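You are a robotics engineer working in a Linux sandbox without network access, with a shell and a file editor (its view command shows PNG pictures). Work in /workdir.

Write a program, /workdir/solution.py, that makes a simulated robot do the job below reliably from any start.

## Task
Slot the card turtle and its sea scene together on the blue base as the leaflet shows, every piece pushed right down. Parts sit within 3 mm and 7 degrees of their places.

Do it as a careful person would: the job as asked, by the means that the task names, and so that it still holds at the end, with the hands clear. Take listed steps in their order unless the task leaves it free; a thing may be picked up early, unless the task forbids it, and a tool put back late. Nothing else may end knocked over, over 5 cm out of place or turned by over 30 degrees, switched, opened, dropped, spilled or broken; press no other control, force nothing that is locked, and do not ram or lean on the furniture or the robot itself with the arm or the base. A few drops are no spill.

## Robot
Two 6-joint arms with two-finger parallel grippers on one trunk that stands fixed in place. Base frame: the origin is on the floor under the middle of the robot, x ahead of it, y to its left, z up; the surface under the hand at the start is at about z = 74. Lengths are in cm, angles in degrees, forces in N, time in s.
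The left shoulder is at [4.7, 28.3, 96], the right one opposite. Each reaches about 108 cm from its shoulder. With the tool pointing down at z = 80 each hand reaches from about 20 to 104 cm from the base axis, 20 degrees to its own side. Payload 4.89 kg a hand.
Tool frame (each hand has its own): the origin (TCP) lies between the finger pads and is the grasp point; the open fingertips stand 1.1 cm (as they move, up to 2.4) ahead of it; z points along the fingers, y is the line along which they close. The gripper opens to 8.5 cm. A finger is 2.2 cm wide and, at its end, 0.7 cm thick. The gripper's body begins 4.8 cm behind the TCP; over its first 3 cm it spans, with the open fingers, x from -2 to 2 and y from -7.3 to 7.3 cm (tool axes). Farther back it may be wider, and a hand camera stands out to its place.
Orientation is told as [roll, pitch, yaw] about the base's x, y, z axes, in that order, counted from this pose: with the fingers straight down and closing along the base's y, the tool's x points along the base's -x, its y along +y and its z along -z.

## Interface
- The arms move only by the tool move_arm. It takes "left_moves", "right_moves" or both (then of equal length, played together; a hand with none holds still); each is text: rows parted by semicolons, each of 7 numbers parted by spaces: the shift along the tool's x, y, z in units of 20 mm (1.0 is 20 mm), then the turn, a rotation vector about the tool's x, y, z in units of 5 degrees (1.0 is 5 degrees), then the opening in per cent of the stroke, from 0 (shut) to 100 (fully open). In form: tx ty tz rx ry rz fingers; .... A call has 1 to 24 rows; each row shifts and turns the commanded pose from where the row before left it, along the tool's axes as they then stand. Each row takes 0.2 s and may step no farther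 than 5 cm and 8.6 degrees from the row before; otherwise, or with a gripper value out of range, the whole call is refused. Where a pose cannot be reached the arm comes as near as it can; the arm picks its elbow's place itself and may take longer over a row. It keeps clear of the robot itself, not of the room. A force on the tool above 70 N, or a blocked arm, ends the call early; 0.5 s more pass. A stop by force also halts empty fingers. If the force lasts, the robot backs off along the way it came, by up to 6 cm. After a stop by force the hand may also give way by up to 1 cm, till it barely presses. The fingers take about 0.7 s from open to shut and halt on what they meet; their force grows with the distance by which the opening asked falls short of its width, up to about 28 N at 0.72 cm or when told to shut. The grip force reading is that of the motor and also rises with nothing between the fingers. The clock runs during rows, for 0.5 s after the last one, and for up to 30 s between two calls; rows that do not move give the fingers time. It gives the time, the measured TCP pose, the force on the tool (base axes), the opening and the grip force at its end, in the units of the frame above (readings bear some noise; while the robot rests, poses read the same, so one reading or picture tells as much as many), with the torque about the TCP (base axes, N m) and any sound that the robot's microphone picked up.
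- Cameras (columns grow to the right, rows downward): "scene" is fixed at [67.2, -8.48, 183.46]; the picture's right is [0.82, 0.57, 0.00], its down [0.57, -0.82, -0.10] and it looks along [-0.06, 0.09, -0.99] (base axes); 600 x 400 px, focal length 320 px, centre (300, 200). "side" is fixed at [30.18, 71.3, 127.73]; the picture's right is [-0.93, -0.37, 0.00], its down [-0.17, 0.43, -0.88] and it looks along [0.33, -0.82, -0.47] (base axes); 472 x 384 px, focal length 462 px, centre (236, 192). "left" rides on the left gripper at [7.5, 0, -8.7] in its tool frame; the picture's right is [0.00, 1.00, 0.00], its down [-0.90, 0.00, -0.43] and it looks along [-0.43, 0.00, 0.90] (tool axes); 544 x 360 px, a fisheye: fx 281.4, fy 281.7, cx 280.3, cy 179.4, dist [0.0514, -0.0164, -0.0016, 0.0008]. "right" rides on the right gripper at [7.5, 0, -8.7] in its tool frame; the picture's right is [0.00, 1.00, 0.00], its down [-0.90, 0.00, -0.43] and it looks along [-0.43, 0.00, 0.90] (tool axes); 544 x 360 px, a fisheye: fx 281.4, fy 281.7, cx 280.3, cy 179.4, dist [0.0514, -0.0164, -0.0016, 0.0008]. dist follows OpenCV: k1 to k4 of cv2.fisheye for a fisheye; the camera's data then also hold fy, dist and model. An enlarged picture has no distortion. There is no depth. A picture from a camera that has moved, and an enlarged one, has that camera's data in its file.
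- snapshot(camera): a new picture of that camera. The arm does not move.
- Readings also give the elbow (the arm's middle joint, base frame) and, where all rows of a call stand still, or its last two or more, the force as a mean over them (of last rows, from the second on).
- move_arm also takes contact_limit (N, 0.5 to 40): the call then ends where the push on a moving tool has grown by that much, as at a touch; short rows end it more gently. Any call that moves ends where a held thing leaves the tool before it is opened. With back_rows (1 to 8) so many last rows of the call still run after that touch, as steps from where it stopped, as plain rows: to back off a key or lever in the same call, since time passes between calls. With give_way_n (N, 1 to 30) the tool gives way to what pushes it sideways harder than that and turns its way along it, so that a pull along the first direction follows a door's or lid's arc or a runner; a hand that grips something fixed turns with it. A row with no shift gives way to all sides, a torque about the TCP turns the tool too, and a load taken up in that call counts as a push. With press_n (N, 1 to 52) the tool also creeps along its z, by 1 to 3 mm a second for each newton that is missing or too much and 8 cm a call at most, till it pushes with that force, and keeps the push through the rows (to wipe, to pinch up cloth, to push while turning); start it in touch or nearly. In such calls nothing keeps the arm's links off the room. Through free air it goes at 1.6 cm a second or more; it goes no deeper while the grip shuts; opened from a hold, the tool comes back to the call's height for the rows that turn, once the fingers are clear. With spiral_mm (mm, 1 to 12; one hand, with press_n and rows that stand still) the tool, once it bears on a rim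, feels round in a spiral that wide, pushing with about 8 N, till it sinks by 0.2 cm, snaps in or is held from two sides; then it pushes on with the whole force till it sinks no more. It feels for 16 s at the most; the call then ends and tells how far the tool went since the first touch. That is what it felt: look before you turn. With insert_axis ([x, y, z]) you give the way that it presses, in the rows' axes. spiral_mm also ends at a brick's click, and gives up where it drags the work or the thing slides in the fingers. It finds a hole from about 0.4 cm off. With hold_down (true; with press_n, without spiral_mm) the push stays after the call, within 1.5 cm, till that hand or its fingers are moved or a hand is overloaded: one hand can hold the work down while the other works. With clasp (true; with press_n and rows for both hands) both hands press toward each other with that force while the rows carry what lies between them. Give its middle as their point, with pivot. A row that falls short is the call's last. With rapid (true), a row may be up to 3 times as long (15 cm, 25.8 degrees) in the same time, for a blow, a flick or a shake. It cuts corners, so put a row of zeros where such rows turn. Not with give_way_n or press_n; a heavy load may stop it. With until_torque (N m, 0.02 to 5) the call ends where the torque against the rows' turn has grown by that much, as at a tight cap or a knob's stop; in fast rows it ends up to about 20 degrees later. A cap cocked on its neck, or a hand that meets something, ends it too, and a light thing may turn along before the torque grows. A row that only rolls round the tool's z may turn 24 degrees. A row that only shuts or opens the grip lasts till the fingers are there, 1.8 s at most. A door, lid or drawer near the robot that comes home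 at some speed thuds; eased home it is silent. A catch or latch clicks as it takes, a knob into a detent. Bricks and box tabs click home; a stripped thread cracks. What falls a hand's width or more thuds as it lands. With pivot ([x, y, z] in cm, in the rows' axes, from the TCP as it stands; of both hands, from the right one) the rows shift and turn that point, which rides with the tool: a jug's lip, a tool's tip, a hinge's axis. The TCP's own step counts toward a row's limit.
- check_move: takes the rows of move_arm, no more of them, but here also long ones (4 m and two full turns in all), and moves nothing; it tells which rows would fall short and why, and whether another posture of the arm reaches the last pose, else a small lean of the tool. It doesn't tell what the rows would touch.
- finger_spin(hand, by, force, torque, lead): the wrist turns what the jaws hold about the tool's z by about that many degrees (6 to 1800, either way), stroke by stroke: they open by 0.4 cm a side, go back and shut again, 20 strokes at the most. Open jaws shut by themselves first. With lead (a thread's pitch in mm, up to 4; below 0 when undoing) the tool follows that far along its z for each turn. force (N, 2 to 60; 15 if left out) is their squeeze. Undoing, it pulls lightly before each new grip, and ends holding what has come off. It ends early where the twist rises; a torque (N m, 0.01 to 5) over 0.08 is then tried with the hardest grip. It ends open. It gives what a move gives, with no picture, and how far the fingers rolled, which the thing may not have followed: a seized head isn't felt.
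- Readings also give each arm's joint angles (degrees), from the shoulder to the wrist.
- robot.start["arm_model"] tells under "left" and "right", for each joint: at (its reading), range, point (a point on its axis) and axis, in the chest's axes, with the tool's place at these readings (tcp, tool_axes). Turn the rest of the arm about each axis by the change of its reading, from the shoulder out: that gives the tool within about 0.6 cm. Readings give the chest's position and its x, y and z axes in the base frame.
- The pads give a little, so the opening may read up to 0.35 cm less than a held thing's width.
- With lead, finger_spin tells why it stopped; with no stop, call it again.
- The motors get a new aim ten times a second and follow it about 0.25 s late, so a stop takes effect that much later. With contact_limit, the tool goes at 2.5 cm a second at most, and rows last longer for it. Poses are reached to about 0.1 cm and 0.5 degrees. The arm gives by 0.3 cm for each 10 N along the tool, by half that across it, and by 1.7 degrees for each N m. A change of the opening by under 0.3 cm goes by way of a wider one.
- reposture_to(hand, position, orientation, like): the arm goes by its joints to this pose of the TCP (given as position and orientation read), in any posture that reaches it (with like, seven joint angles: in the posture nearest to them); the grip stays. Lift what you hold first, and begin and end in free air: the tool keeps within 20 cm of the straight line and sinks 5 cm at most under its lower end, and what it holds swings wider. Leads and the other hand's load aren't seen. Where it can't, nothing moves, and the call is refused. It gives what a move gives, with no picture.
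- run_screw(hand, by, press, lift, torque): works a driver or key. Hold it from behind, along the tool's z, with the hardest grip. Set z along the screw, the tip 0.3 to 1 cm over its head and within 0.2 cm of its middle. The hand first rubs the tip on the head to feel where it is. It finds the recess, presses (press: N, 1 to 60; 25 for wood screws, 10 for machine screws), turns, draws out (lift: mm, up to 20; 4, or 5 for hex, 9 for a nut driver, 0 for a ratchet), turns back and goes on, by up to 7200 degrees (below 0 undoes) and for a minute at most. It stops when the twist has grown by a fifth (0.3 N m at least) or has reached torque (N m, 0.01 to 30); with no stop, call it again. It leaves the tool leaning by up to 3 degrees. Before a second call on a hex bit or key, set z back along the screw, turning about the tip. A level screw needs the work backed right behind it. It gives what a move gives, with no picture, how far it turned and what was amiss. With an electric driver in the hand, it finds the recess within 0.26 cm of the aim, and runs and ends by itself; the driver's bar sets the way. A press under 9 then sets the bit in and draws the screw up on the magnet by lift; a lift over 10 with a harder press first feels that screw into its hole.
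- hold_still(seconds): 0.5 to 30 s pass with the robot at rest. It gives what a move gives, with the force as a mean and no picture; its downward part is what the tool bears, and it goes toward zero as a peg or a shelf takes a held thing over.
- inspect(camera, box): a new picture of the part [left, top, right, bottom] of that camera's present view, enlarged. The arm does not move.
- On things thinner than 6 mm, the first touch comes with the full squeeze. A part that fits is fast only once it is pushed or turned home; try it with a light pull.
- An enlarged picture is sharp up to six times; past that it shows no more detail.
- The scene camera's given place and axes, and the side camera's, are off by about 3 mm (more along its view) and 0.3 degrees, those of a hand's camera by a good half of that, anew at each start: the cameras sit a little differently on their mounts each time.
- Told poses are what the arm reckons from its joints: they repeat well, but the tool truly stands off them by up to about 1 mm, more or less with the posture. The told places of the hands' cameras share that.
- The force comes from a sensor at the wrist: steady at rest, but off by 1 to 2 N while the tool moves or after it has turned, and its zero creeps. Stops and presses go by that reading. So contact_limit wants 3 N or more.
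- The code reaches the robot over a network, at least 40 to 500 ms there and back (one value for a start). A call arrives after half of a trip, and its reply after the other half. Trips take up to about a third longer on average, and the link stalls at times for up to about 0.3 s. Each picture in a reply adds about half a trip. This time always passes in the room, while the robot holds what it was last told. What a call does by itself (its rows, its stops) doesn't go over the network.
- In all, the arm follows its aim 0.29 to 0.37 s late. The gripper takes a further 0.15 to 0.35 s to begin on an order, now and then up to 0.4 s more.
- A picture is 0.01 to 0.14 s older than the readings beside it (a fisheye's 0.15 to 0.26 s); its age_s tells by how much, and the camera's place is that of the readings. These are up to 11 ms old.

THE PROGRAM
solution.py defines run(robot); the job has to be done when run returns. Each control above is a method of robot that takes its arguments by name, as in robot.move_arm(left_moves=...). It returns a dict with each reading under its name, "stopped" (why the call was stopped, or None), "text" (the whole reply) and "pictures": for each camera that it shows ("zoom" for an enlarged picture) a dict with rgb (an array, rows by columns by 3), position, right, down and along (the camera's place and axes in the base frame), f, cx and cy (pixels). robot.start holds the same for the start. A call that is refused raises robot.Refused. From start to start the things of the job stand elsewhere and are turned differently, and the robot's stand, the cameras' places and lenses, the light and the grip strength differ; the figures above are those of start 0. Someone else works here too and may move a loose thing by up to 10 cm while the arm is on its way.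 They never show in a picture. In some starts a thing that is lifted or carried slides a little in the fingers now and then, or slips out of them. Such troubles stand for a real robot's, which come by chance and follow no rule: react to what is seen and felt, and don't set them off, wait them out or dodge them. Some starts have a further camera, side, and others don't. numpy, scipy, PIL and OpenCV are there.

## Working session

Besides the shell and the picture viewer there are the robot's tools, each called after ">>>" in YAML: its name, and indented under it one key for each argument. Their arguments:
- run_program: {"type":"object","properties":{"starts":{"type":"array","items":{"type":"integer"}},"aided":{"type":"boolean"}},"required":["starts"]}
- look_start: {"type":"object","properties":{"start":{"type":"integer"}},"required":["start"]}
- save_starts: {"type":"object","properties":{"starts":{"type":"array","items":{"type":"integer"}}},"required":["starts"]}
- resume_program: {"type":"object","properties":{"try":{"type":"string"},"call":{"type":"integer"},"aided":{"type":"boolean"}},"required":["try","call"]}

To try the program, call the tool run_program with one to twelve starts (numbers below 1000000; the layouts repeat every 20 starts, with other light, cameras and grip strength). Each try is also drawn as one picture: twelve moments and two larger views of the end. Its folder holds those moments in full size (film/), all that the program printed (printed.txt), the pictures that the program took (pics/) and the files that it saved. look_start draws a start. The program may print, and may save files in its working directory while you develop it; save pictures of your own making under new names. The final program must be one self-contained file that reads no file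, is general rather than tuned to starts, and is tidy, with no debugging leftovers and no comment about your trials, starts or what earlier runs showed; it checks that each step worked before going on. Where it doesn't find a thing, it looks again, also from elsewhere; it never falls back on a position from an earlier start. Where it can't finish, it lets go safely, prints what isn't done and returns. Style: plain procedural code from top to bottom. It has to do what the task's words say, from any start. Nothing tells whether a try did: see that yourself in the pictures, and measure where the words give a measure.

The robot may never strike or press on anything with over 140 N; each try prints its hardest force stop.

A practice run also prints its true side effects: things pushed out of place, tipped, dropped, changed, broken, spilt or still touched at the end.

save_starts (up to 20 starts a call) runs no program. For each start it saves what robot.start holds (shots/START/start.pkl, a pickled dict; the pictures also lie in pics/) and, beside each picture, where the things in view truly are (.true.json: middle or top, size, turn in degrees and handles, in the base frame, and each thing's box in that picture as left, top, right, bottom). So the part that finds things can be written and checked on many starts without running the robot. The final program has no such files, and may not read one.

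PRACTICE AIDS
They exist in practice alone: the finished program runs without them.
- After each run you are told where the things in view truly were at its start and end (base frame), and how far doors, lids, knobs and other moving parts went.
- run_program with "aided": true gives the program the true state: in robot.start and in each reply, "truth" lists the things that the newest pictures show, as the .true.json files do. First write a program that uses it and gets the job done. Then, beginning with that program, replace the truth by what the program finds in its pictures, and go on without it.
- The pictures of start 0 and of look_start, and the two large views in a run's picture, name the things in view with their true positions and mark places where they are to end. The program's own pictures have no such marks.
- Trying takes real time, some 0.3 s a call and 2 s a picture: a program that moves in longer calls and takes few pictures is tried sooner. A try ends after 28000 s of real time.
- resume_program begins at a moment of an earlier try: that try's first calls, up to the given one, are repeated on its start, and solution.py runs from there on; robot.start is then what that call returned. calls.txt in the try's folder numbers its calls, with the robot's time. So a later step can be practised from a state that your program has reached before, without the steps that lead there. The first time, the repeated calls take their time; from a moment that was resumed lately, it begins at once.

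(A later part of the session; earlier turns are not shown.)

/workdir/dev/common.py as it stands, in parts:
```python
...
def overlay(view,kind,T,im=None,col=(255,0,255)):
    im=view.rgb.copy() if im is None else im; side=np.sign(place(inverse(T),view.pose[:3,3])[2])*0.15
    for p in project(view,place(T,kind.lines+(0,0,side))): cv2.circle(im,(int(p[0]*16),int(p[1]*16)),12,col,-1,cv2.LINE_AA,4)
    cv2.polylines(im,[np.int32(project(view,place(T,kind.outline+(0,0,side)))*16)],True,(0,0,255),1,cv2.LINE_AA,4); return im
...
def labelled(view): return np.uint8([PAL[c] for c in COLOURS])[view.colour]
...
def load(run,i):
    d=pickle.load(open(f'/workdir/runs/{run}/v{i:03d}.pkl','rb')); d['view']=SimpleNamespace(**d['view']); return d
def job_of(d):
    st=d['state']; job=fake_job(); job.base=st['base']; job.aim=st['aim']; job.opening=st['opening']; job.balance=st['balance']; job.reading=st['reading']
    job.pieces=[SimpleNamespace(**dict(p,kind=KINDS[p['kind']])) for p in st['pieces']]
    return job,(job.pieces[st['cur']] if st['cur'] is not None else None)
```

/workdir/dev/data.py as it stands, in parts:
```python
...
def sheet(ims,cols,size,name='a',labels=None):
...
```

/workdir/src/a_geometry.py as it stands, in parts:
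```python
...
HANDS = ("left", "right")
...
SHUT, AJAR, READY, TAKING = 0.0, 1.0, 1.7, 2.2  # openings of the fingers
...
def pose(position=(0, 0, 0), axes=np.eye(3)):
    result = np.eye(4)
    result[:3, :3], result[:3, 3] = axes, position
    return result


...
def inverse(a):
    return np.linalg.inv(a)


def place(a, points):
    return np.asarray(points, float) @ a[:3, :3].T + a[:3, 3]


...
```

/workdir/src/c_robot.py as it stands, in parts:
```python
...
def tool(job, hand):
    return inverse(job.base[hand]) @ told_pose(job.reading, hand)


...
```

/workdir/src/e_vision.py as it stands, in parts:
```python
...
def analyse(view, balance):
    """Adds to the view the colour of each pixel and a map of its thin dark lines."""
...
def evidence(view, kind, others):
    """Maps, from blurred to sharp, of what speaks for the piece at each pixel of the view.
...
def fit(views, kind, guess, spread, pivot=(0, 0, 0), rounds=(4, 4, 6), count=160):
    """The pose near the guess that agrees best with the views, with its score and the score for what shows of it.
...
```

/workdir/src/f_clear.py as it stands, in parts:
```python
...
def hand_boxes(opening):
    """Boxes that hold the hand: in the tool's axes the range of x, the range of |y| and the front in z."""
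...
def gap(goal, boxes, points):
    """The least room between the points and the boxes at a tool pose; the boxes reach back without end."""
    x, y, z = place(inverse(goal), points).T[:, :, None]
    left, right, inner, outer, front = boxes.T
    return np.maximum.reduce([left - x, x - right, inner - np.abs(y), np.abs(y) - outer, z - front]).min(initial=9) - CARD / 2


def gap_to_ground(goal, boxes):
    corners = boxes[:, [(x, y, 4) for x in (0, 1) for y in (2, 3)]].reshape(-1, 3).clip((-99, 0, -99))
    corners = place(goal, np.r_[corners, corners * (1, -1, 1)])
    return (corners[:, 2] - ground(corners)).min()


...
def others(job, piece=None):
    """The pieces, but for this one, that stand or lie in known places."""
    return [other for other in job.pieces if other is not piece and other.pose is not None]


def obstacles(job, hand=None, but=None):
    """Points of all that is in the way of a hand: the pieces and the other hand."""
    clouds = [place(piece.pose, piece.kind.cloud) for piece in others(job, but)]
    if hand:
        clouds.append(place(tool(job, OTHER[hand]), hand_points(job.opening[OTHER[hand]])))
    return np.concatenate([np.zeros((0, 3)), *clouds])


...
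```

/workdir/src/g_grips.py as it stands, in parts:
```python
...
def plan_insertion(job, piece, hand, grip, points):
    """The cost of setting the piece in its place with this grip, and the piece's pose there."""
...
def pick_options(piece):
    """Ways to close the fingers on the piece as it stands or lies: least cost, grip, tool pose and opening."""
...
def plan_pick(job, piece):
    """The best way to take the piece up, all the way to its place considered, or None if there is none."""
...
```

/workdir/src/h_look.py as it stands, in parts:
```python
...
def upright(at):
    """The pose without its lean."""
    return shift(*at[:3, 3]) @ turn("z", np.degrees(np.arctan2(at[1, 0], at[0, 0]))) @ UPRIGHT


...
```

View /workdir/runs/015_start19/film.png

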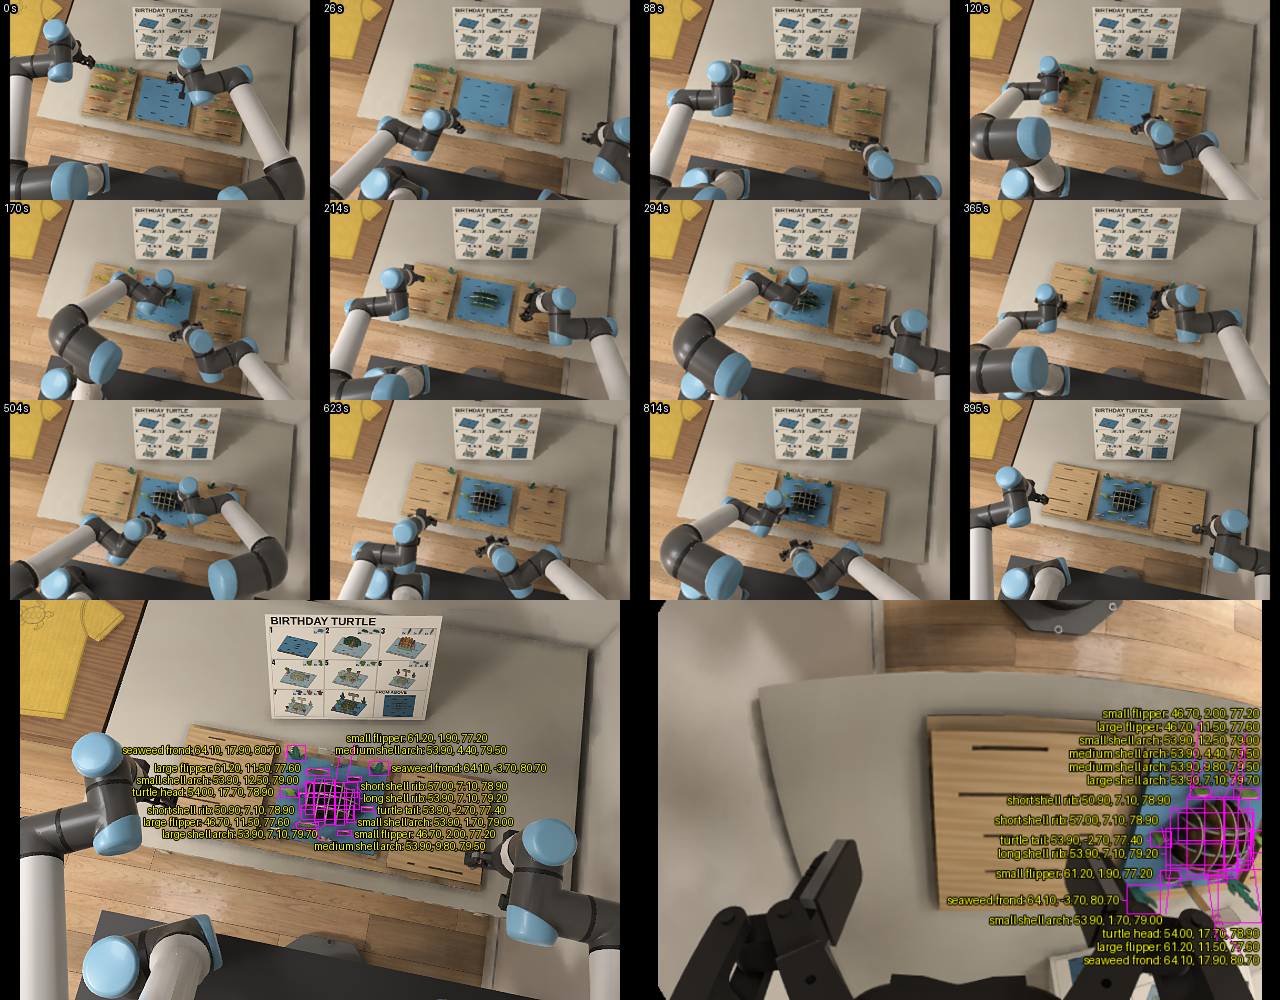

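```bash
cd /workdir && cat dev/data.py; ls runs/015_start15 | head -20; ls runs/015_start15/film; cat runs/015_start15/printed.txt | tail -8 | cut -c1-200; df -h /workdir | tail -1
```

```text
import sys,pickle,glob,time,json
from PIL import Image
import cv2, numpy as np
from types import SimpleNamespace
np.set_printoptions(precision=2,suppress=True,linewidth=170)
def views(run,tag=''):
    out=[]
    for f in sorted(glob.glob(f'/workdir/runs/{run}/v*.pkl')):
        d=pickle.load(open(f,'rb'))
        if d['tag'].startswith(tag): d['view']=SimpleNamespace(**d['view']); d['run']=run; d['file']=f; out.append(d)
    return out
def sheet(ims,cols,size,name='a',labels=None):
    T=[]
    for i,im in enumerate(ims):
        s=size/max(im.shape[:2]); im=cv2.resize(im,None,fx=s,fy=s,interpolation=cv2.INTER_AREA); t=np.zeros((size,size,3),'uint8'); t[:im.shape[0],:im.shape[1]]=im[:size,:size]
        if labels: cv2.putText(t,labels[i],(3,14),0,0.45,(0,0,0),3); cv2.putText(t,labels[i],(3,14),0,0.45,(255,255,0),1)
        T.append(t)
    while len(T)%cols: T.append(np.zeros((size,size,3),'uint8'))
    Image.fromarray(np.vstack([np.hstack(T[i:i+cols]) for i in range(0,len(T),cols)])).save(f'/workdir/pics/{name}.png')
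calls.txt
film
film.png
pics
printed.txt
solution.py
v000.pkl
v001.pkl
v002.pkl
v003.pkl
v004.pkl
v005.pkl
v006.pkl
v007.pkl
v008.pkl
v009.pkl
v010.pkl
v011.pkl
v012.pkl
v013.pkl
00_0s.png
01_43s.png
02_91s.png
03_140s.png
04_177s.png
05_250s.png
06_312s.png
07_441s.png
08_556s.png
09_766s.png
10_899s.png
11_1039s.png
 825 == large flipper [-4.6 -7.3] v69 real 1635
 860 == small flipper [ 5.  -7.3] v72 real 1707
 896 == sign [ 0.  10.1] v75 real 1788
 933 == seaweed [-10.8  10.1] v78 real 1874
 965 == seaweed [10.8 10.1] v81 real 1934
 999 == coral [  0.4 -10.1] v84 real 2015
TIME CAP
........................................................................................................................................................................................................
/dev/vda        252G  6.3G   75G   8% /
```

```bash
cd /workdir && cat > dev/v1.py <<'EOF'
exec(open('/workdir/dev/common.py').read())
ims=[];lab=[]
for r in ('015_start19','015_start10'):
    n=len(glob.glob(f'runs/{r}/v*.pkl')); d=load(r,n-1); ims.append(d['view'].rgb); lab.append(r+' final')
for i in (82,83):
    d=load('015_start15',i); job,p=job_of(d); ims.append(overlay(d['view'],p.kind,p.place) if i==83 else d['view'].rgb); lab.append('15 v%d %s'%(i,d['tag']))
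    print(i,[(t['name'],t['centre'],t['tilt']) for t in d['truth'] if 'weed' in t['name']])
for i in (84,85,86):
    d=load('015_start15',i); print(i,d['tag'],[(t['name'],t['centre'],t['tilt']) for t in d['truth'] if 'weed' in t['name']])
sheet(ims,2,640,labels=lab)
ims=[];lab=[]
for i in (12,13,14,17):
    d=load('015_start18',i); v=d['view']; analyse(v,d['balance']); ims+= [v.rgb,labelled(v)]; lab+=['v%d'%i,'']
sheet(ims,4,400,'b',labels=lab)
EOF
python dev/v1.py
```

```text
82 [('seaweed frond', [74.1, 7.8, 80.7], 0), ('seaweed frond', [74.1, -13.8, 83.7], 0)]
83 [('seaweed frond', [74.1, 7.8, 80.7], 0), ('seaweed frond', [74.2, -13.7, 80.7], 0)]
84 build find_in_slot [('seaweed frond', [74.1, 7.8, 80.7], 0), ('seaweed frond', [74.2, -13.7, 80.7], 0)]
85 build insert observe [('seaweed frond', [74.1, 7.8, 80.7], 0), ('seaweed frond', [74.4, -13.7, 80.7], 3)]Traceback (most recent call last):
  File "/workdir/dev/v1.py", line 9, in <module>
    d=load('015_start15',i); print(i,d['tag'],[(t['name'],t['centre'],t['tilt']) for t in d['truth'] if 'weed' in t['name']])
  File "<string>", line 52, in load
FileNotFoundError: [Errno 2] No such file or directory: '/workdir/runs/015_start15/v086.pkl'
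```

```bash
cd /workdir && sed -i 's/for i in (84,85,86)/for i in (84,85)/' dev/v1.py && python dev/v1.py >/dev/null; cat > dev/tilts.py <<'EOF'
import sys,pickle,glob
for r in sorted(glob.glob('/workdir/runs/%s_start*'%sys.argv[1])):
    last={}
    for f in sorted(glob.glob(r+'/v*.pkl')):
        d=pickle.load(open(f,'rb'))
        cur=d['state']['cur']; cur=d['state']['pieces'][cur]['kind'] if cur is not None else None
        now={(t['name'],round(t['centre'][1]/3)):t for t in d['truth'] or [] if t['tilt']>0}
        for k,t in now.items():
            if last.get(k,{}).get('tilt')!=t['tilt']: print(r[-11:],f[-7:-4],d['tag'],cur,'|',t['name'],t['centre'],t['tilt'])
        last.update(now)
EOF
python dev/tilts.py 015 | head -60; grep -n "" runs/015_start15/calls.txt | tail -22 | cut -c1-150
```

```text
015_start10 035 build medium arch | large shell arch [73.9, 2.0, 79.7] 1
015_start10 038 build small arch | medium shell arch [74.0, -0.7, 79.5] 1
015_start11 031 build insert observe medium arch | medium shell arch [64.1, -0.3, 88.6] 1
015_start11 040 build insert observe small arch | small shell arch [64.2, -8.3, 86.6] 5
015_start11 041 build insert observe small arch | long shell rib [64.0, -3.0, 79.2] 2
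015_start11 041 build insert observe small arch | short shell rib [61.0, -3.0, 78.9] 1
015_start11 041 build insert observe small arch | small shell arch [64.1, -8.3, 81.7] 4
015_start14 064 build insert observe large flipper | large flipper [61.7, 1.4, 80.6] 1
015_start15 049 build medium arch | long shell rib [64.1, -3.0, 79.2] 1
015_start15 066 build insert observe small flipper | small flipper [71.4, -8.1, 80.2] 1
015_start15 085 build insert observe coral | seaweed frond [74.4, -13.7, 80.7] 3
015_start17 035 build medium arch | long shell rib [64.1, -3.0, 79.2] 1
015_start17 035 build medium arch | short shell rib [61.1, -3.0, 78.9] 1
015_start17 046 build insert observe tail | turtle tail [64.0, -12.8, 80.4] 1
015_start17 068 build insert observe seaweed | seaweed frond [74.2, -13.7, 83.7] 1
015_start18 035 build medium arch | long shell rib [63.9, 7.0, 79.2] 1
015_start18 035 build medium arch | short shell rib [66.9, 7.0, 78.9] 1
015_start19 031 build insert observe medium arch | medium shell arch [53.9, 9.8, 88.7] 1
015_start19 037 build insert observe small arch | small shell arch [54.0, 12.5, 88.0] 1
015_start19 046 build insert observe tail | turtle tail [53.9, -2.6, 80.3] 1
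015_start19 050 build large flipper | short shell rib [56.9, 7.1, 78.9] 1
015_start19 068 build insert observe seaweed | seaweed frond [64.3, 17.8, 80.7] 3
/015_start6 028 build insert observe large arch | large shell arch [54.1, -3.1, 88.5] 2
/015_start6 031 build hunt search_around medium arch | medium shell arch [52.3, 26.5, 76.4] 90
/015_start6 041 build insert observe medium arch | medium shell arch [54.1, -5.6, 88.1] 3
/015_start6 042 build medium arch | long shell rib [54.0, -3.0, 79.2] 1
/015_start6 044 build insert observe small arch | small shell arch [54.0, 2.3, 87.7] 4
/015_start6 045 build small arch | medium shell arch [54.0, -0.3, 79.5] 1
/015_start6 048 build insert observe small arch | small shell arch [54.0, -8.3, 79.7] 1
/015_start6 062 build insert observe small flipper | small flipper [61.2, -8.0, 79.8] 1
513:513 1003.0 s move_arm
514:514 1004.4 s move_arm
515:515 1004.6 s inspect
516:516 1007.0 s move_arm
517:517 1008.4 s move_arm
518:518 1012.0 s move_arm
519:519 1013.4 s move_arm
520:520 1016.5 s move_arm
521:521 1018.4 s move_arm
522:522 1020.6 s move_arm
523:523 1021.8 s move_arm
524:524 1023.4 s move_arm
525:525 1025.9 s move_arm
526:526 1027.0 s move_arm
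527:527 1028.4 s move_arm
528:528 1028.6 s inspect
529:529 1031.3 s move_arm
530:530 1034.9 s move_arm
531:531 1036.0 s move_arm
532:532 1037.4 s move_arm
533:533 1039.1 s move_arm
534:534 1039.3 s inspect
```

```bash
cd /workdir && python - <<'EOF'
import pickle,glob
for r,a,b in (('015_start19',64,90),('015_start10',64,90),('015_start14',74,104)):
  for i in range(a,b):
    try: d=pickle.load(open(f'runs/{r}/v{i:03d}.pkl','rb'))
    except: break
    w=[(t['centre'],t['tilt']) for t in d['truth'] if 'weed' in t['name']]
    if r.endswith('19') or any(t for _,t in w): print(r,i,d['state']['reading']['t'],d['tag'],w)
print(d['truth'][0])
EOF
```

```text
015_start19 64 693.4 build find_in_slot [([65.6, 26.7, 80.7], 0), ([65.5, -15.3, 80.7], 0)]
015_start19 65 710.7 build insert observe [([64.1, 17.9, 83.7], 0), ([65.5, -15.3, 80.7], 0)]
015_start19 66 721.2 build [([64.1, 17.9, 80.7], 0), ([65.5, -15.3, 80.7], 0)]
015_start19 67 724.9 build find_in_slot [([64.1, 17.9, 80.7], 0), ([65.5, -15.3, 80.7], 0)]
015_start19 68 742.1 build insert observe [([64.3, 17.8, 80.7], 3), ([64.0, -3.7, 83.7], 0)]
015_start19 69 752.4 build [([64.3, 17.9, 80.7], 3), ([64.1, -3.7, 80.7], 0)]
015_start19 70 757.5 build find_in_slot [([64.3, 17.9, 80.7], 3), ([64.1, -3.7, 80.7], 0)]
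015_start19 71 779.7 build insert observe [([64.3, 17.9, 80.7], 3), ([64.1, -3.7, 80.7], 0)]
015_start19 72 789.1 build [([64.3, 17.9, 80.7], 3), ([64.1, -3.7, 80.7], 0)]
015_start19 73 792.7 build find_in_slot [([64.3, 17.9, 80.7], 3), ([64.1, -3.7, 80.7], 0)]
015_start19 74 811.3 build insert observe [([64.3, 17.9, 80.7], 3), ([64.1, -3.7, 80.7], 0)]
015_start19 75 821.8 build [([64.3, 17.9, 80.7], 3), ([64.1, -3.7, 80.7], 0)]
015_start19 76 825.6 build find_in_slot [([64.3, 17.9, 80.7], 3), ([64.1, -3.7, 80.7], 0)]
015_start19 77 844.2 build insert observe [([64.3, 17.9, 80.7], 3), ([64.1, -3.7, 80.7], 0)]
015_start19 78 853.6 build [([64.1, 17.9, 80.7], 0), ([64.1, -3.7, 80.7], 0)]
015_start19 79 862.5 inspect_all [([64.1, 17.9, 80.7], 0), ([64.1, -3.7, 80.7], 0)]
015_start19 80 866.4 inspect_all [([64.1, 17.9, 80.7], 0), ([64.1, -3.7, 80.7], 0)]
015_start19 81 875.0 inspect_all [([64.1, 17.9, 80.7], 0), ([64.1, -3.7, 80.7], 0)]
015_start19 82 878.9 inspect_all [([64.1, 17.9, 80.7], 0), ([64.1, -3.7, 80.7], 0)]
015_start19 83 883.0 inspect_all [([64.1, 17.9, 80.7], 0), ([64.1, -3.7, 80.7], 0)]
015_start19 84 890.9 final [([64.1, 17.9, 80.7], 0), ([64.1, -3.7, 80.7], 0)]
{'name': 'long shell rib', 'centre': [68.9, -3.0, 79.2], 'size': [15.6, 0.3, 7.7], 'yaw': -90.0, 'tilt': 0, 'foot_top_z': [75.3, 83.1]}
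```

View /workdir/pics/a.png

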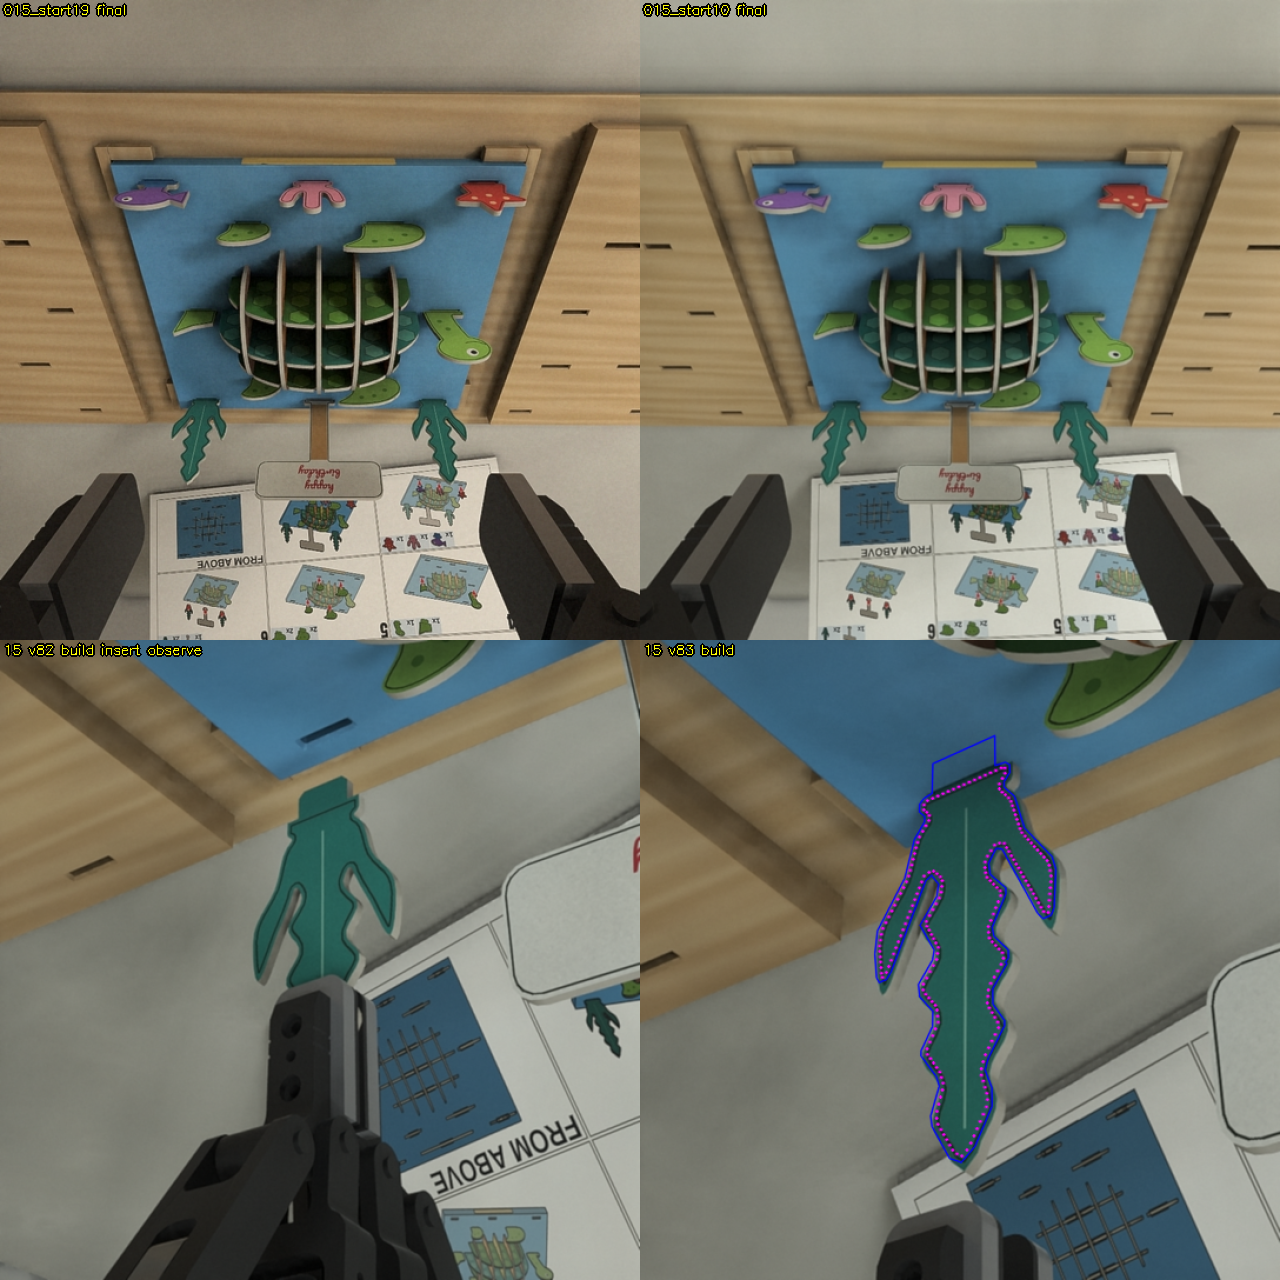

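View /workdir/pics/b.png

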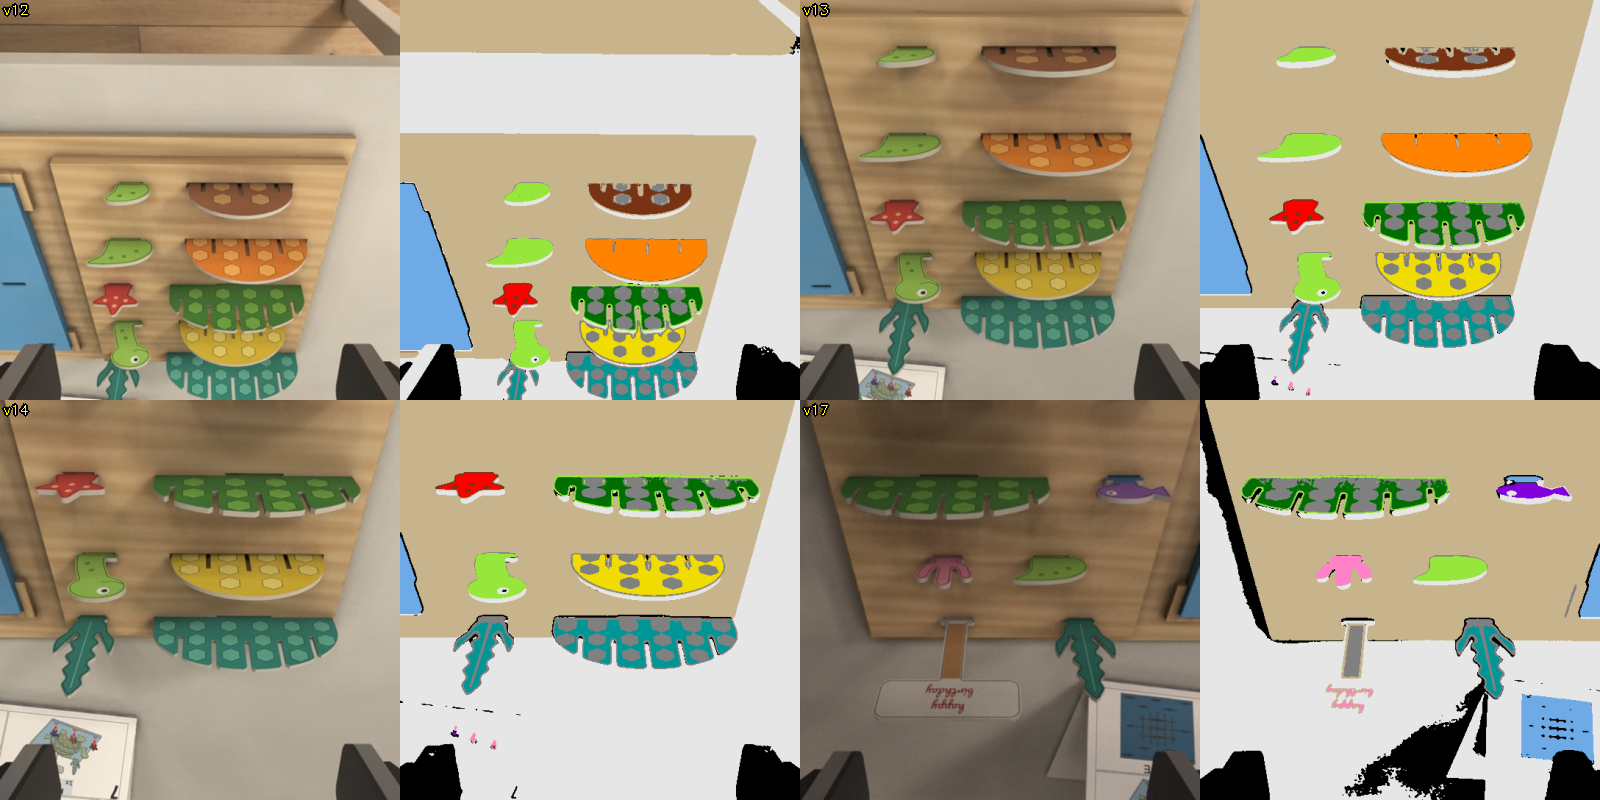

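```bash
cd /workdir && cat > dev/v2.py <<'EOF'
exec(open('/workdir/dev/common.py').read())
ims=[];lab=[]
for i in (52,55,56,57):
    d=load('015_start18',i); v=d['view']; analyse(v,d['balance']); ims+= [v.rgb,labelled(v)]; lab+=['v%d'%i,'']
sheet(ims,4,400,'b',labels=lab)
d=load('015_start15',62); job,p=job_of(d); print(p.pose, p.home)
for h in HANDS: print(h,tool(job,h)[:3,3])
v=d['view']; analyse(v,d['balance'])
f=fit([evidence(v,p.kind,others(job,p))],p.kind,p.pose,(0.3, 0, 0.3, 1, 0.7, 0)); p.pose=upright(f.pose); print(p.pose)
r=plan_pick(job,p); print(r.hand,r.cost,r.direct)
pts=obstacles(job,but=p); own=place(p.pose,p.kind.cloud)
for least,grip,goal,opening in pick_options(p)[:12]:
    boxes=np.r_[hand_boxes(opening),hand_boxes(grip.width)]
    print('%.2f'%least,place(grip.pose,(0,0,2.3)),grip.pose[:3,2],'ground %.2f room %.2f own %.2f'%(gap_to_ground(goal,boxes),gap(goal,boxes,pts),gap(goal,hand_boxes(opening),own)),[plan_insertion(job,p,h,grip,pts)[0] for h in HANDS], 'seat room %.2f'%gap(p.place@grip.pose,hand_boxes(AJAR),pts))
for o in others(job,p): print(o.kind.name,o.pose[:3,3],o.pose[:3,2])
EOF
python dev/v2.py
```

```text
[[ 1.    0.   -0.01 25.34]
 [-0.01  0.   -1.    5.71]
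 [ 0.    1.    0.    0.  ]
 [ 0.    0.    0.    1.  ]] [[ 1.    0.   -0.01 25.34]
 [-0.01  0.   -1.    5.71]
 [ 0.    1.    0.    0.  ]
 [ 0.    0.    0.    1.  ]]
left [ -1.41 -15.67  14.96]
right [25.42 -0.4  18.77]
[[ 1.    0.   -0.01 25.39]
 [-0.01  0.   -1.    5.8 ]
 [ 0.    1.    0.    0.  ]
 [ 0.    0.    0.    1.  ]]
right 10.709486863453899 False
0.09 [ 0.    0.11 -0.  ] [ 0. -1. -0.] ground -0.01 room 0.03 own 0.20 [inf, inf] seat room -0.30
0.09 [ 0.    0.11 -0.  ] [ 0. -1. -0.] ground -0.01 room 0.03 own 0.20 [inf, inf] seat room -0.30
0.11 [-0.5   0.11 -0.  ] [ 0. -1. -0.] ground -0.01 room -0.30 own 0.20 [inf, inf] seat room -0.14
0.11 [-0.5   0.11 -0.  ] [ 0. -1. -0.] ground -0.01 room -0.30 own 0.20 [inf, inf] seat room -0.14
0.11 [ 0.5   0.11 -0.  ] [ 0. -1. -0.] ground -0.01 room -0.36 own 0.20 [inf, inf] seat room -0.41
0.11 [ 0.5   0.11 -0.  ] [ 0. -1. -0.] ground -0.01 room -0.36 own 0.20 [inf, inf] seat room -0.41
0.15 [ 0.5   0.61 -0.  ] [ 0. -1. -0.] ground 0.49 room -0.36 own 0.69 [inf, inf] seat room -0.15
0.15 [ 0.5   0.61 -0.  ] [ 0. -1. -0.] ground 0.49 room -0.36 own 0.69 [inf, inf] seat room -0.15
0.15 [-1.   -0.09 -0.  ] [ 0. -1. -0.] ground -0.21 room -0.69 own 0.08 [inf, inf] seat room -0.11
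0.15 [-1.   -0.09 -0.  ] [ 0. -1. -0.] ground -0.21 room -0.69 own 0.08 [inf, inf] seat room -0.11
0.19 [-0.5   0.61 -0.  ] [ 0. -1. -0.] ground 0.49 room -0.30 own 0.69 [np.float64(0.3278409090909094), np.float64(0.12784090909090937)] seat room 0.17
0.19 [-0.5   0.61 -0.  ] [ 0. -1. -0.] ground 0.49 room -0.30 own 0.69 [np.float64(0.12784090909090892), np.float64(0.32784090909090896)] seat room 0.17
short rib [0. 3. 0.] [ 0. -1.  0.]
long rib [0. 0. 0.] [ 0. -1.  0.]
short rib [ 0. -3.  0.] [ 0. -1.  0.]
large arch [0. 0. 0.] [ 1. -0.  0.]
medium arch [-2.7  0.   0. ] [-1.  0. -0.]
medium arch [2.7 0.  0. ] [-1.  0. -0.]
small arch [-5.4  0.   0. ] [ 1. -0.  0.]
small arch [5.4 0.  0. ] [ 1. -0.  0.]
head [-10.1   0.    0. ] [ 0. -1.  0.]
tail [9.6 0.  0. ] [ 0. -1.  0.]
small flipper [21.93 -5.88  0.  ] [-0.01 -1.    0.  ]
large flipper [-22.23  -5.76   0.  ] [-0.01 -1.    0.  ]
small flipper [-23.44 -11.56   0.  ] [-0.01 -1.    0.  ]
sign [32.92 11.55  0.  ] [-0. -1.  0.]
seaweed [-19.67  11.74   0.  ] [-0.01 -1.    0.  ]
seaweed [22.34 11.62  0.  ] [ 0. -1.  0.]
coral [33.34  5.76  0.  ] [-0. -1.  0.]
starfish [-20.8    0.04   0.  ] [-0. -1.  0.]
fish [20.94 -0.1   0.  ] [ 0. -1.  0.]
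```

```bash
cd /workdir && cat > dev/v3.py <<'EOF'
exec(open('/workdir/dev/common.py').read())
d=load('015_start15',62); job,p=job_of(d)
pts=obstacles(job,but=p); own=place(p.pose,p.kind.cloud)
for least,grip,goal,opening in pick_options(p):
    boxes=np.r_[hand_boxes(opening),hand_boxes(grip.width)]
    g,room,o,seat=gap_to_ground(goal,boxes),gap(goal,boxes,pts),gap(goal,hand_boxes(opening),own),gap(p.place@grip.pose,hand_boxes(AJAR),pts)
    if g>0.2 and min(room,seat)>-0.1: print('%.2f'%least,place(grip.pose,(0,0,2.3)),grip.pose[:3,2],goal[:3,0],'ground %.2f room %.2f own %.2f seat %.2f'%(g,room,o,seat),['%.2f'%plan_insertion(job,p,h,grip,pts)[0] for h in HANDS])
EOF
python dev/v3.py
```

```text
0.21 [ 0.    0.61 -0.  ] [ 0. -1. -0.] [ 1.   -0.01  0.  ] ground 0.49 room 0.17 own 0.69 seat 0.03 ['inf', 'inf']
0.21 [ 0.    0.61 -0.  ] [ 0. -1. -0.] [-1.    0.01  0.  ] ground 0.49 room 0.17 own 0.69 seat 0.03 ['inf', 'inf']
0.38 [ 0.    1.11 -0.  ] [ 0. -1. -0.] [ 1.   -0.01  0.  ] ground 0.99 room 0.17 own 0.69 seat 0.17 ['0.31', '0.11']
0.38 [ 0.    1.11 -0.  ] [ 0. -1. -0.] [-1.    0.01  0.  ] ground 0.99 room 0.17 own 0.69 seat 0.17 ['0.11', '0.31']
0.49 [ 0.    1.61 -0.  ] [ 0. -1. -0.] [ 1.   -0.01  0.  ] ground 1.49 room 0.17 own 0.69 seat 0.17 ['0.31', '0.11']
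0.49 [ 0.    1.61 -0.  ] [ 0. -1. -0.] [-1.    0.01  0.  ] ground 1.49 room 0.17 own 0.69 seat 0.17 ['0.11', '0.31']
0.55 [ 1.7   1.39 -0.  ] [ 0.26 -0.97 -0.  ] [ 0.97 -0.01  0.26] ground 1.00 room -0.09 own 0.69 seat -0.07 ['inf', 'inf']
0.55 [ 1.7   1.39 -0.  ] [ 0.26 -0.97 -0.  ] [-0.97  0.01 -0.26] ground 1.00 room -0.09 own 0.69 seat -0.07 ['inf', 'inf']
0.67 [ 0.    2.11 -0.  ] [ 0. -1. -0.] [ 1.   -0.01  0.  ] ground 1.99 room 0.17 own 0.69 seat 0.48 ['0.20', '0.00']
0.67 [ 0.    2.11 -0.  ] [ 0. -1. -0.] [-1.    0.01  0.  ] ground 1.99 room 0.17 own 0.69 seat 0.48 ['0.00', '0.20']
0.69 [-0.5   2.11 -0.  ] [ 0. -1. -0.] [ 1.   -0.01  0.  ] ground 1.99 room 0.05 own 0.69 seat 0.63 ['0.22', '0.01']
0.69 [-0.5   2.11 -0.  ] [ 0. -1. -0.] [-1.    0.01  0.  ] ground 1.99 room 0.05 own 0.69 seat 0.63 ['0.01', '0.22']
0.63 [ 1.57  1.87 -0.  ] [ 0.26 -0.97 -0.  ] [ 0.97 -0.01  0.26] ground 1.48 room -0.09 own 0.69 seat -0.02 ['inf', 'inf']
0.63 [ 1.57  1.87 -0.  ] [ 0.26 -0.97 -0.  ] [-0.97  0.01 -0.26] ground 1.48 room -0.09 own 0.69 seat -0.02 ['inf', 'inf']
0.69 [ 2.21  1.4  -0.  ] [ 0.26 -0.97 -0.  ] [ 0.97 -0.01  0.26] ground 1.01 room -0.10 own 0.69 seat -0.09 ['inf', 'inf']
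0.69 [ 2.21  1.4  -0.  ] [ 0.26 -0.97 -0.  ] [-0.97  0.01 -0.26] ground 1.01 room -0.10 own 0.69 seat -0.09 ['inf', 'inf']
0.72 [ 1.44  2.35 -0.  ] [ 0.26 -0.97 -0.  ] [ 0.97 -0.01  0.26] ground 1.96 room -0.05 own 0.69 seat 0.08 ['inf', 'inf']
0.72 [ 1.44  2.35 -0.  ] [ 0.26 -0.97 -0.  ] [-0.97  0.01 -0.26] ground 1.96 room -0.05 own 0.69 seat 0.08 ['inf', 'inf']
0.73 [ 2.08  1.89 -0.  ] [ 0.26 -0.97 -0.  ] [ 0.97 -0.01  0.26] ground 1.49 room -0.02 own 0.69 seat -0.02 ['inf', 'inf']
0.73 [ 2.08  1.89 -0.  ] [ 0.26 -0.97 -0.  ] [-0.97  0.01 -0.26] ground 1.49 room -0.02 own 0.69 seat -0.02 ['inf', 'inf']
0.78 [ 1.95  2.37 -0.  ] [ 0.26 -0.97 -0.  ] [ 0.97 -0.01  0.26] ground 1.98 room 0.10 own 0.69 seat 0.03 ['inf', 'inf']
0.78 [ 1.95  2.37 -0.  ] [ 0.26 -0.97 -0.  ] [-0.97  0.01 -0.26] ground 1.98 room 0.10 own 0.69 seat 0.03 ['inf', 'inf']
0.88 [-2.23  0.86 -0.  ] [ 0.5  -0.87 -0.  ] [ 0.87 -0.01  0.5 ] ground 0.21 room 0.15 own 0.69 seat 0.98 ['inf', 'inf']
0.88 [-2.23  0.86 -0.  ] [ 0.5  -0.87 -0.  ] [-0.87  0.01 -0.5 ] ground 0.21 room 0.15 own 0.69 seat 0.48 ['inf', 'inf']
0.46 [-0.58  1.29 -0.  ] [ 0.71 -0.71 -0.  ] [ 0.71 -0.01  0.71] ground 0.43 room 0.30 own 0.69 seat 0.48 ['inf', 'inf']
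0.46 [-0.58  1.29 -0.  ] [ 0.71 -0.71 -0.  ] [-0.71  0.01 -0.71] ground 0.43 room 0.30 own 0.69 seat 0.47 ['inf', 'inf']
0.51 [-0.22  1.64 -0.  ] [ 0.71 -0.71 -0.  ] [ 0.71 -0.01  0.71] ground 0.78 room -0.07 own 0.69 seat 0.48 ['inf', 'inf']
0.51 [-0.22  1.64 -0.  ] [ 0.71 -0.71 -0.  ] [-0.71  0.01 -0.71] ground 0.78 room -0.07 own 0.69 seat 0.47 ['inf', 'inf']
0.63 [-0.93  1.64 -0.  ] [ 0.71 -0.71 -0.  ] [ 0.71 -0.01  0.71] ground 0.78 room 0.34 own 0.69 seat 0.48 ['inf', 'inf']
0.63 [-0.93  1.64 -0.  ] [ 0.71 -0.71 -0.  ] [-0.71  0.01 -0.71] ground 0.78 room 0.34 own 0.69 seat 0.47 ['inf', 'inf']
0.67 [-0.58  1.99 -0.  ] [ 0.71 -0.71 -0.  ] [ 0.71 -0.01  0.71] ground 1.14 room 0.13 own 0.69 seat 0.48 ['inf', 'inf']
0.67 [-0.58  1.99 -0.  ] [ 0.71 -0.71 -0.  ] [-0.71  0.01 -0.71] ground 1.14 room 0.13 own 0.69 seat 0.47 ['inf', 'inf']
0.67 [-1.29  1.29 -0.  ] [ 0.71 -0.71 -0.  ] [ 0.71 -0.01  0.71] ground 0.43 room 0.34 own 0.69 seat 0.47 ['inf', 'inf']
0.67 [-1.29  1.29 -0.  ] [ 0.71 -0.71 -0.  ] [-0.71  0.01 -0.71] ground 0.43 room 0.32 own 0.69 seat 0.47 ['inf', 'inf']
0.72 [-0.22  2.35 -0.  ] [ 0.71 -0.71 -0.  ] [ 0.71 -0.01  0.71] ground 1.49 room -0.02 own 0.69 seat 0.49 ['inf', 'inf']
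0.72 [-0.22  2.35 -0.  ] [ 0.71 -0.71 -0.  ] [-0.71  0.01 -0.71] ground 1.49 room -0.02 own 0.69 seat 0.47 ['inf', 'inf']
```

View /workdir/pics/b.png

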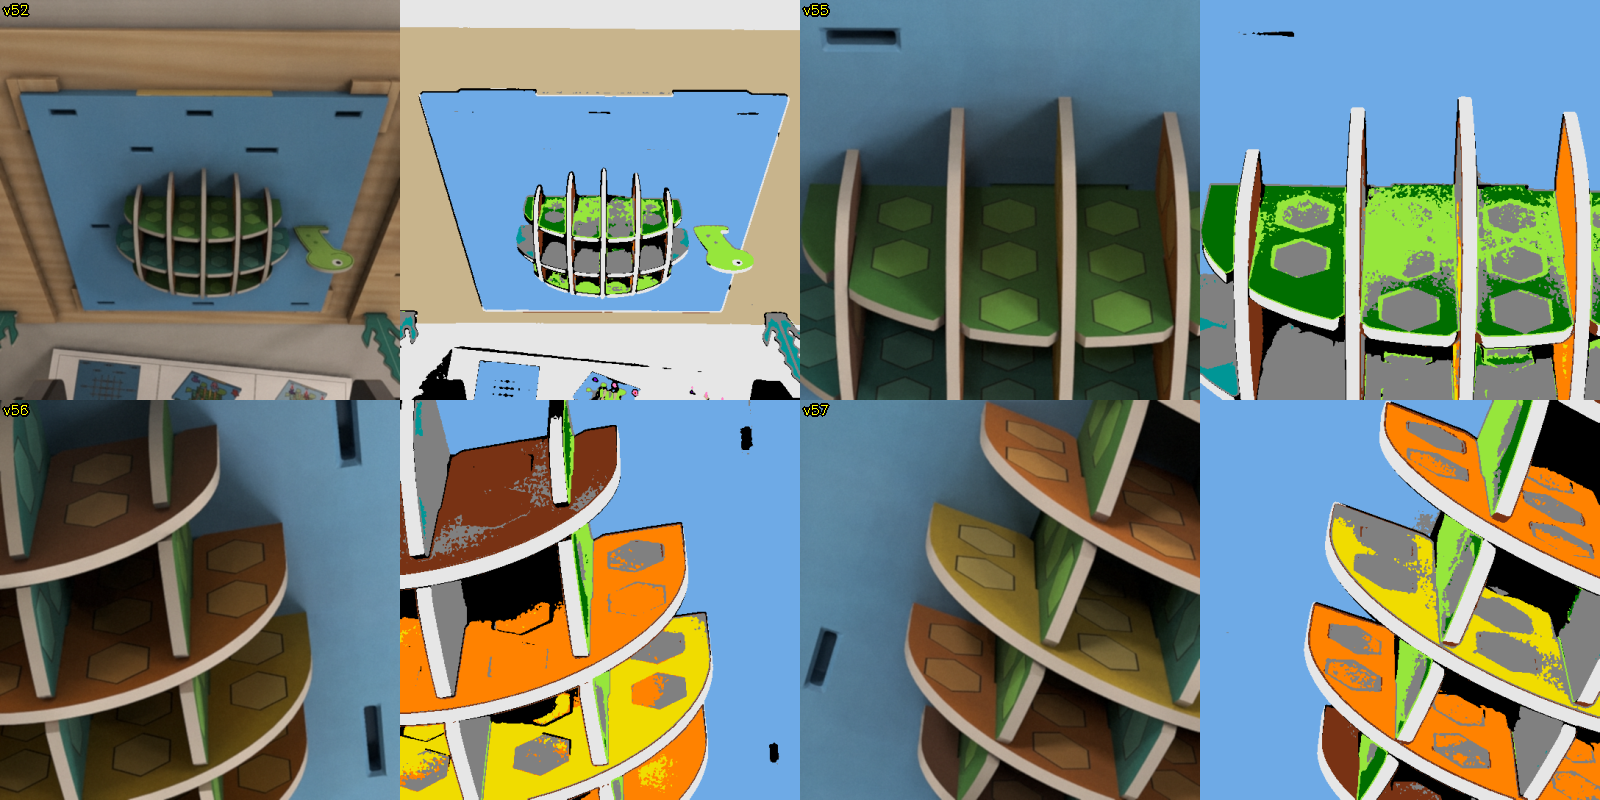

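```bash
cd /workdir && grep -A9 "== small arch \[5.4" runs/015_start11/printed.txt | cut -c1-200; grep -h "fit observe" runs/015_*/printed.txt | cut -c1-120; cat > dev/v4.py <<'EOF'
exec(open('/workdir/dev/common.py').read())
ims=[];lab=[]
for i in (40,41,42,43):
    d=load('015_start11',i); job,p=job_of(d); v=d['view']
    T=tool(job,p.hand)@inverse(p.grip.pose) if p.hand else p.place
    print(i,d['tag'],T[:3,3],[(place(inverse(job.base['right']),t['centre']),t['tilt'],t['yaw']) for t in d['truth'] if 'small shell' in t['name']][1:], place(T,p.kind.middle))
    ims.append(overlay(v,p.kind,T)); lab.append('v%d'%i)
sheet(ims,2,560,labels=lab)
EOF
python dev/v4.py
```

```text
 399 == small arch [5.4 0. ] v39 real 836
 425   fit observe small arch [ 0.52 -1.61  0.   -0.    0.    5.08] q 1.78 s 1.33 v40
 447   pressed left 3.01 False [-0.43 -0.01 -2.96 -0.11 -0.81 -0.04]
 447   fit observe small arch [ 0.3  -0.41  0.   -0.   -0.    4.38] q 1.59 s 0.74 v41
 476   stop ['build', 'insert', 'press_home'] right stopped in row 24 (right hand): it sank and bears again, or is held from two sides; the co [5.77 1.55 7.06] 0.32
 476   pressed left -0.04 True [-0.33  0.37  0.07  0.09  0.98 -0.14]
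 489 == head [-10.1   0. ] v44 real 1075
 523 == tail [9.6 0. ] v47 real 1158
 558 == large flipper [-4.6  7.3] v50 real 1245
 596 == small flipper [5.  7.3] v53 real 1323
 425   fit observe small arch [ 0.52 -1.61  0.   -0.    0.    5.08] q 1.78 s 1.33 v40
 447   fit observe small arch [ 0.3  -0.41  0.   -0.   -0.    4.38] q 1.59 s 0.74 v41
 768   fit observe large flipper [-0.35  0.06  0.    0.    0.   -0.19] q 2.11 s 1.18 v63
 200   fit observe short rib [-0.02 -0.43  0.    0.   -0.    0.47] q 0.85 s 0.53 v25
 127   fit observe short rib [ 0.04 -0.65  0.    0.   -0.   -0.2 ] q 1.64 s 0.99 v19
 569   fit observe small flipper [-0.06 -0.09  0.    0.    0.   -7.13] q 1.82 s 0.45 v52
 232   fit observe large arch [-0.22 -0.37 -0.    0.    0.   -1.84] q 2.01 s 1.52 v28
 442   fit observe medium arch [-0.1  -0.5   0.   -0.   -0.   -3.69] q 2.01 s 1.48 v41
 502   fit observe small arch [ 0.23 -0.46  0.    0.   -0.    4.01] q 2.01 s 1.47 v44
 562   fit observe small arch [ 0.01 -0.21 -0.    0.    0.   -1.7 ] q 1.13 s 0.18 v48
 706   fit observe small flipper [-0.  0.  0. -0. -0.  0.] q 0.00 s 0.00 v61
 787   fit observe small flipper [-0.16 -0.03  0.   -0.    0.   -3.62] q 1.89 s 0.67 v69
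 920   fit observe coral [ 1.28 -2.73  0.   -0.   -0.   18.74] q 1.98 s 1.19 v81
40 build insert observe [ 5.45 -0.04  9.09] [(array([ 5.41,  0.26, 10.26]), 5, 0.0)] [ 5.44 -0.03 11.79]
41 build insert observe [5.4  0.27 3.01] [(array([5.41, 0.16, 5.36]), 4, -180.0)] [5.4  0.23 5.71]
42 build insert observe [ 5.4  -0.08  8.59] [(array([ 5.31,  0.06, 11.36]), 4, -180.0)] [ 5.4   0.1  11.28]
43 build [5.4 0.  0. ] [(array([ 5.51, -0.15,  2.66]), 0, -1.0)] [5.4 0.  2.7]
```

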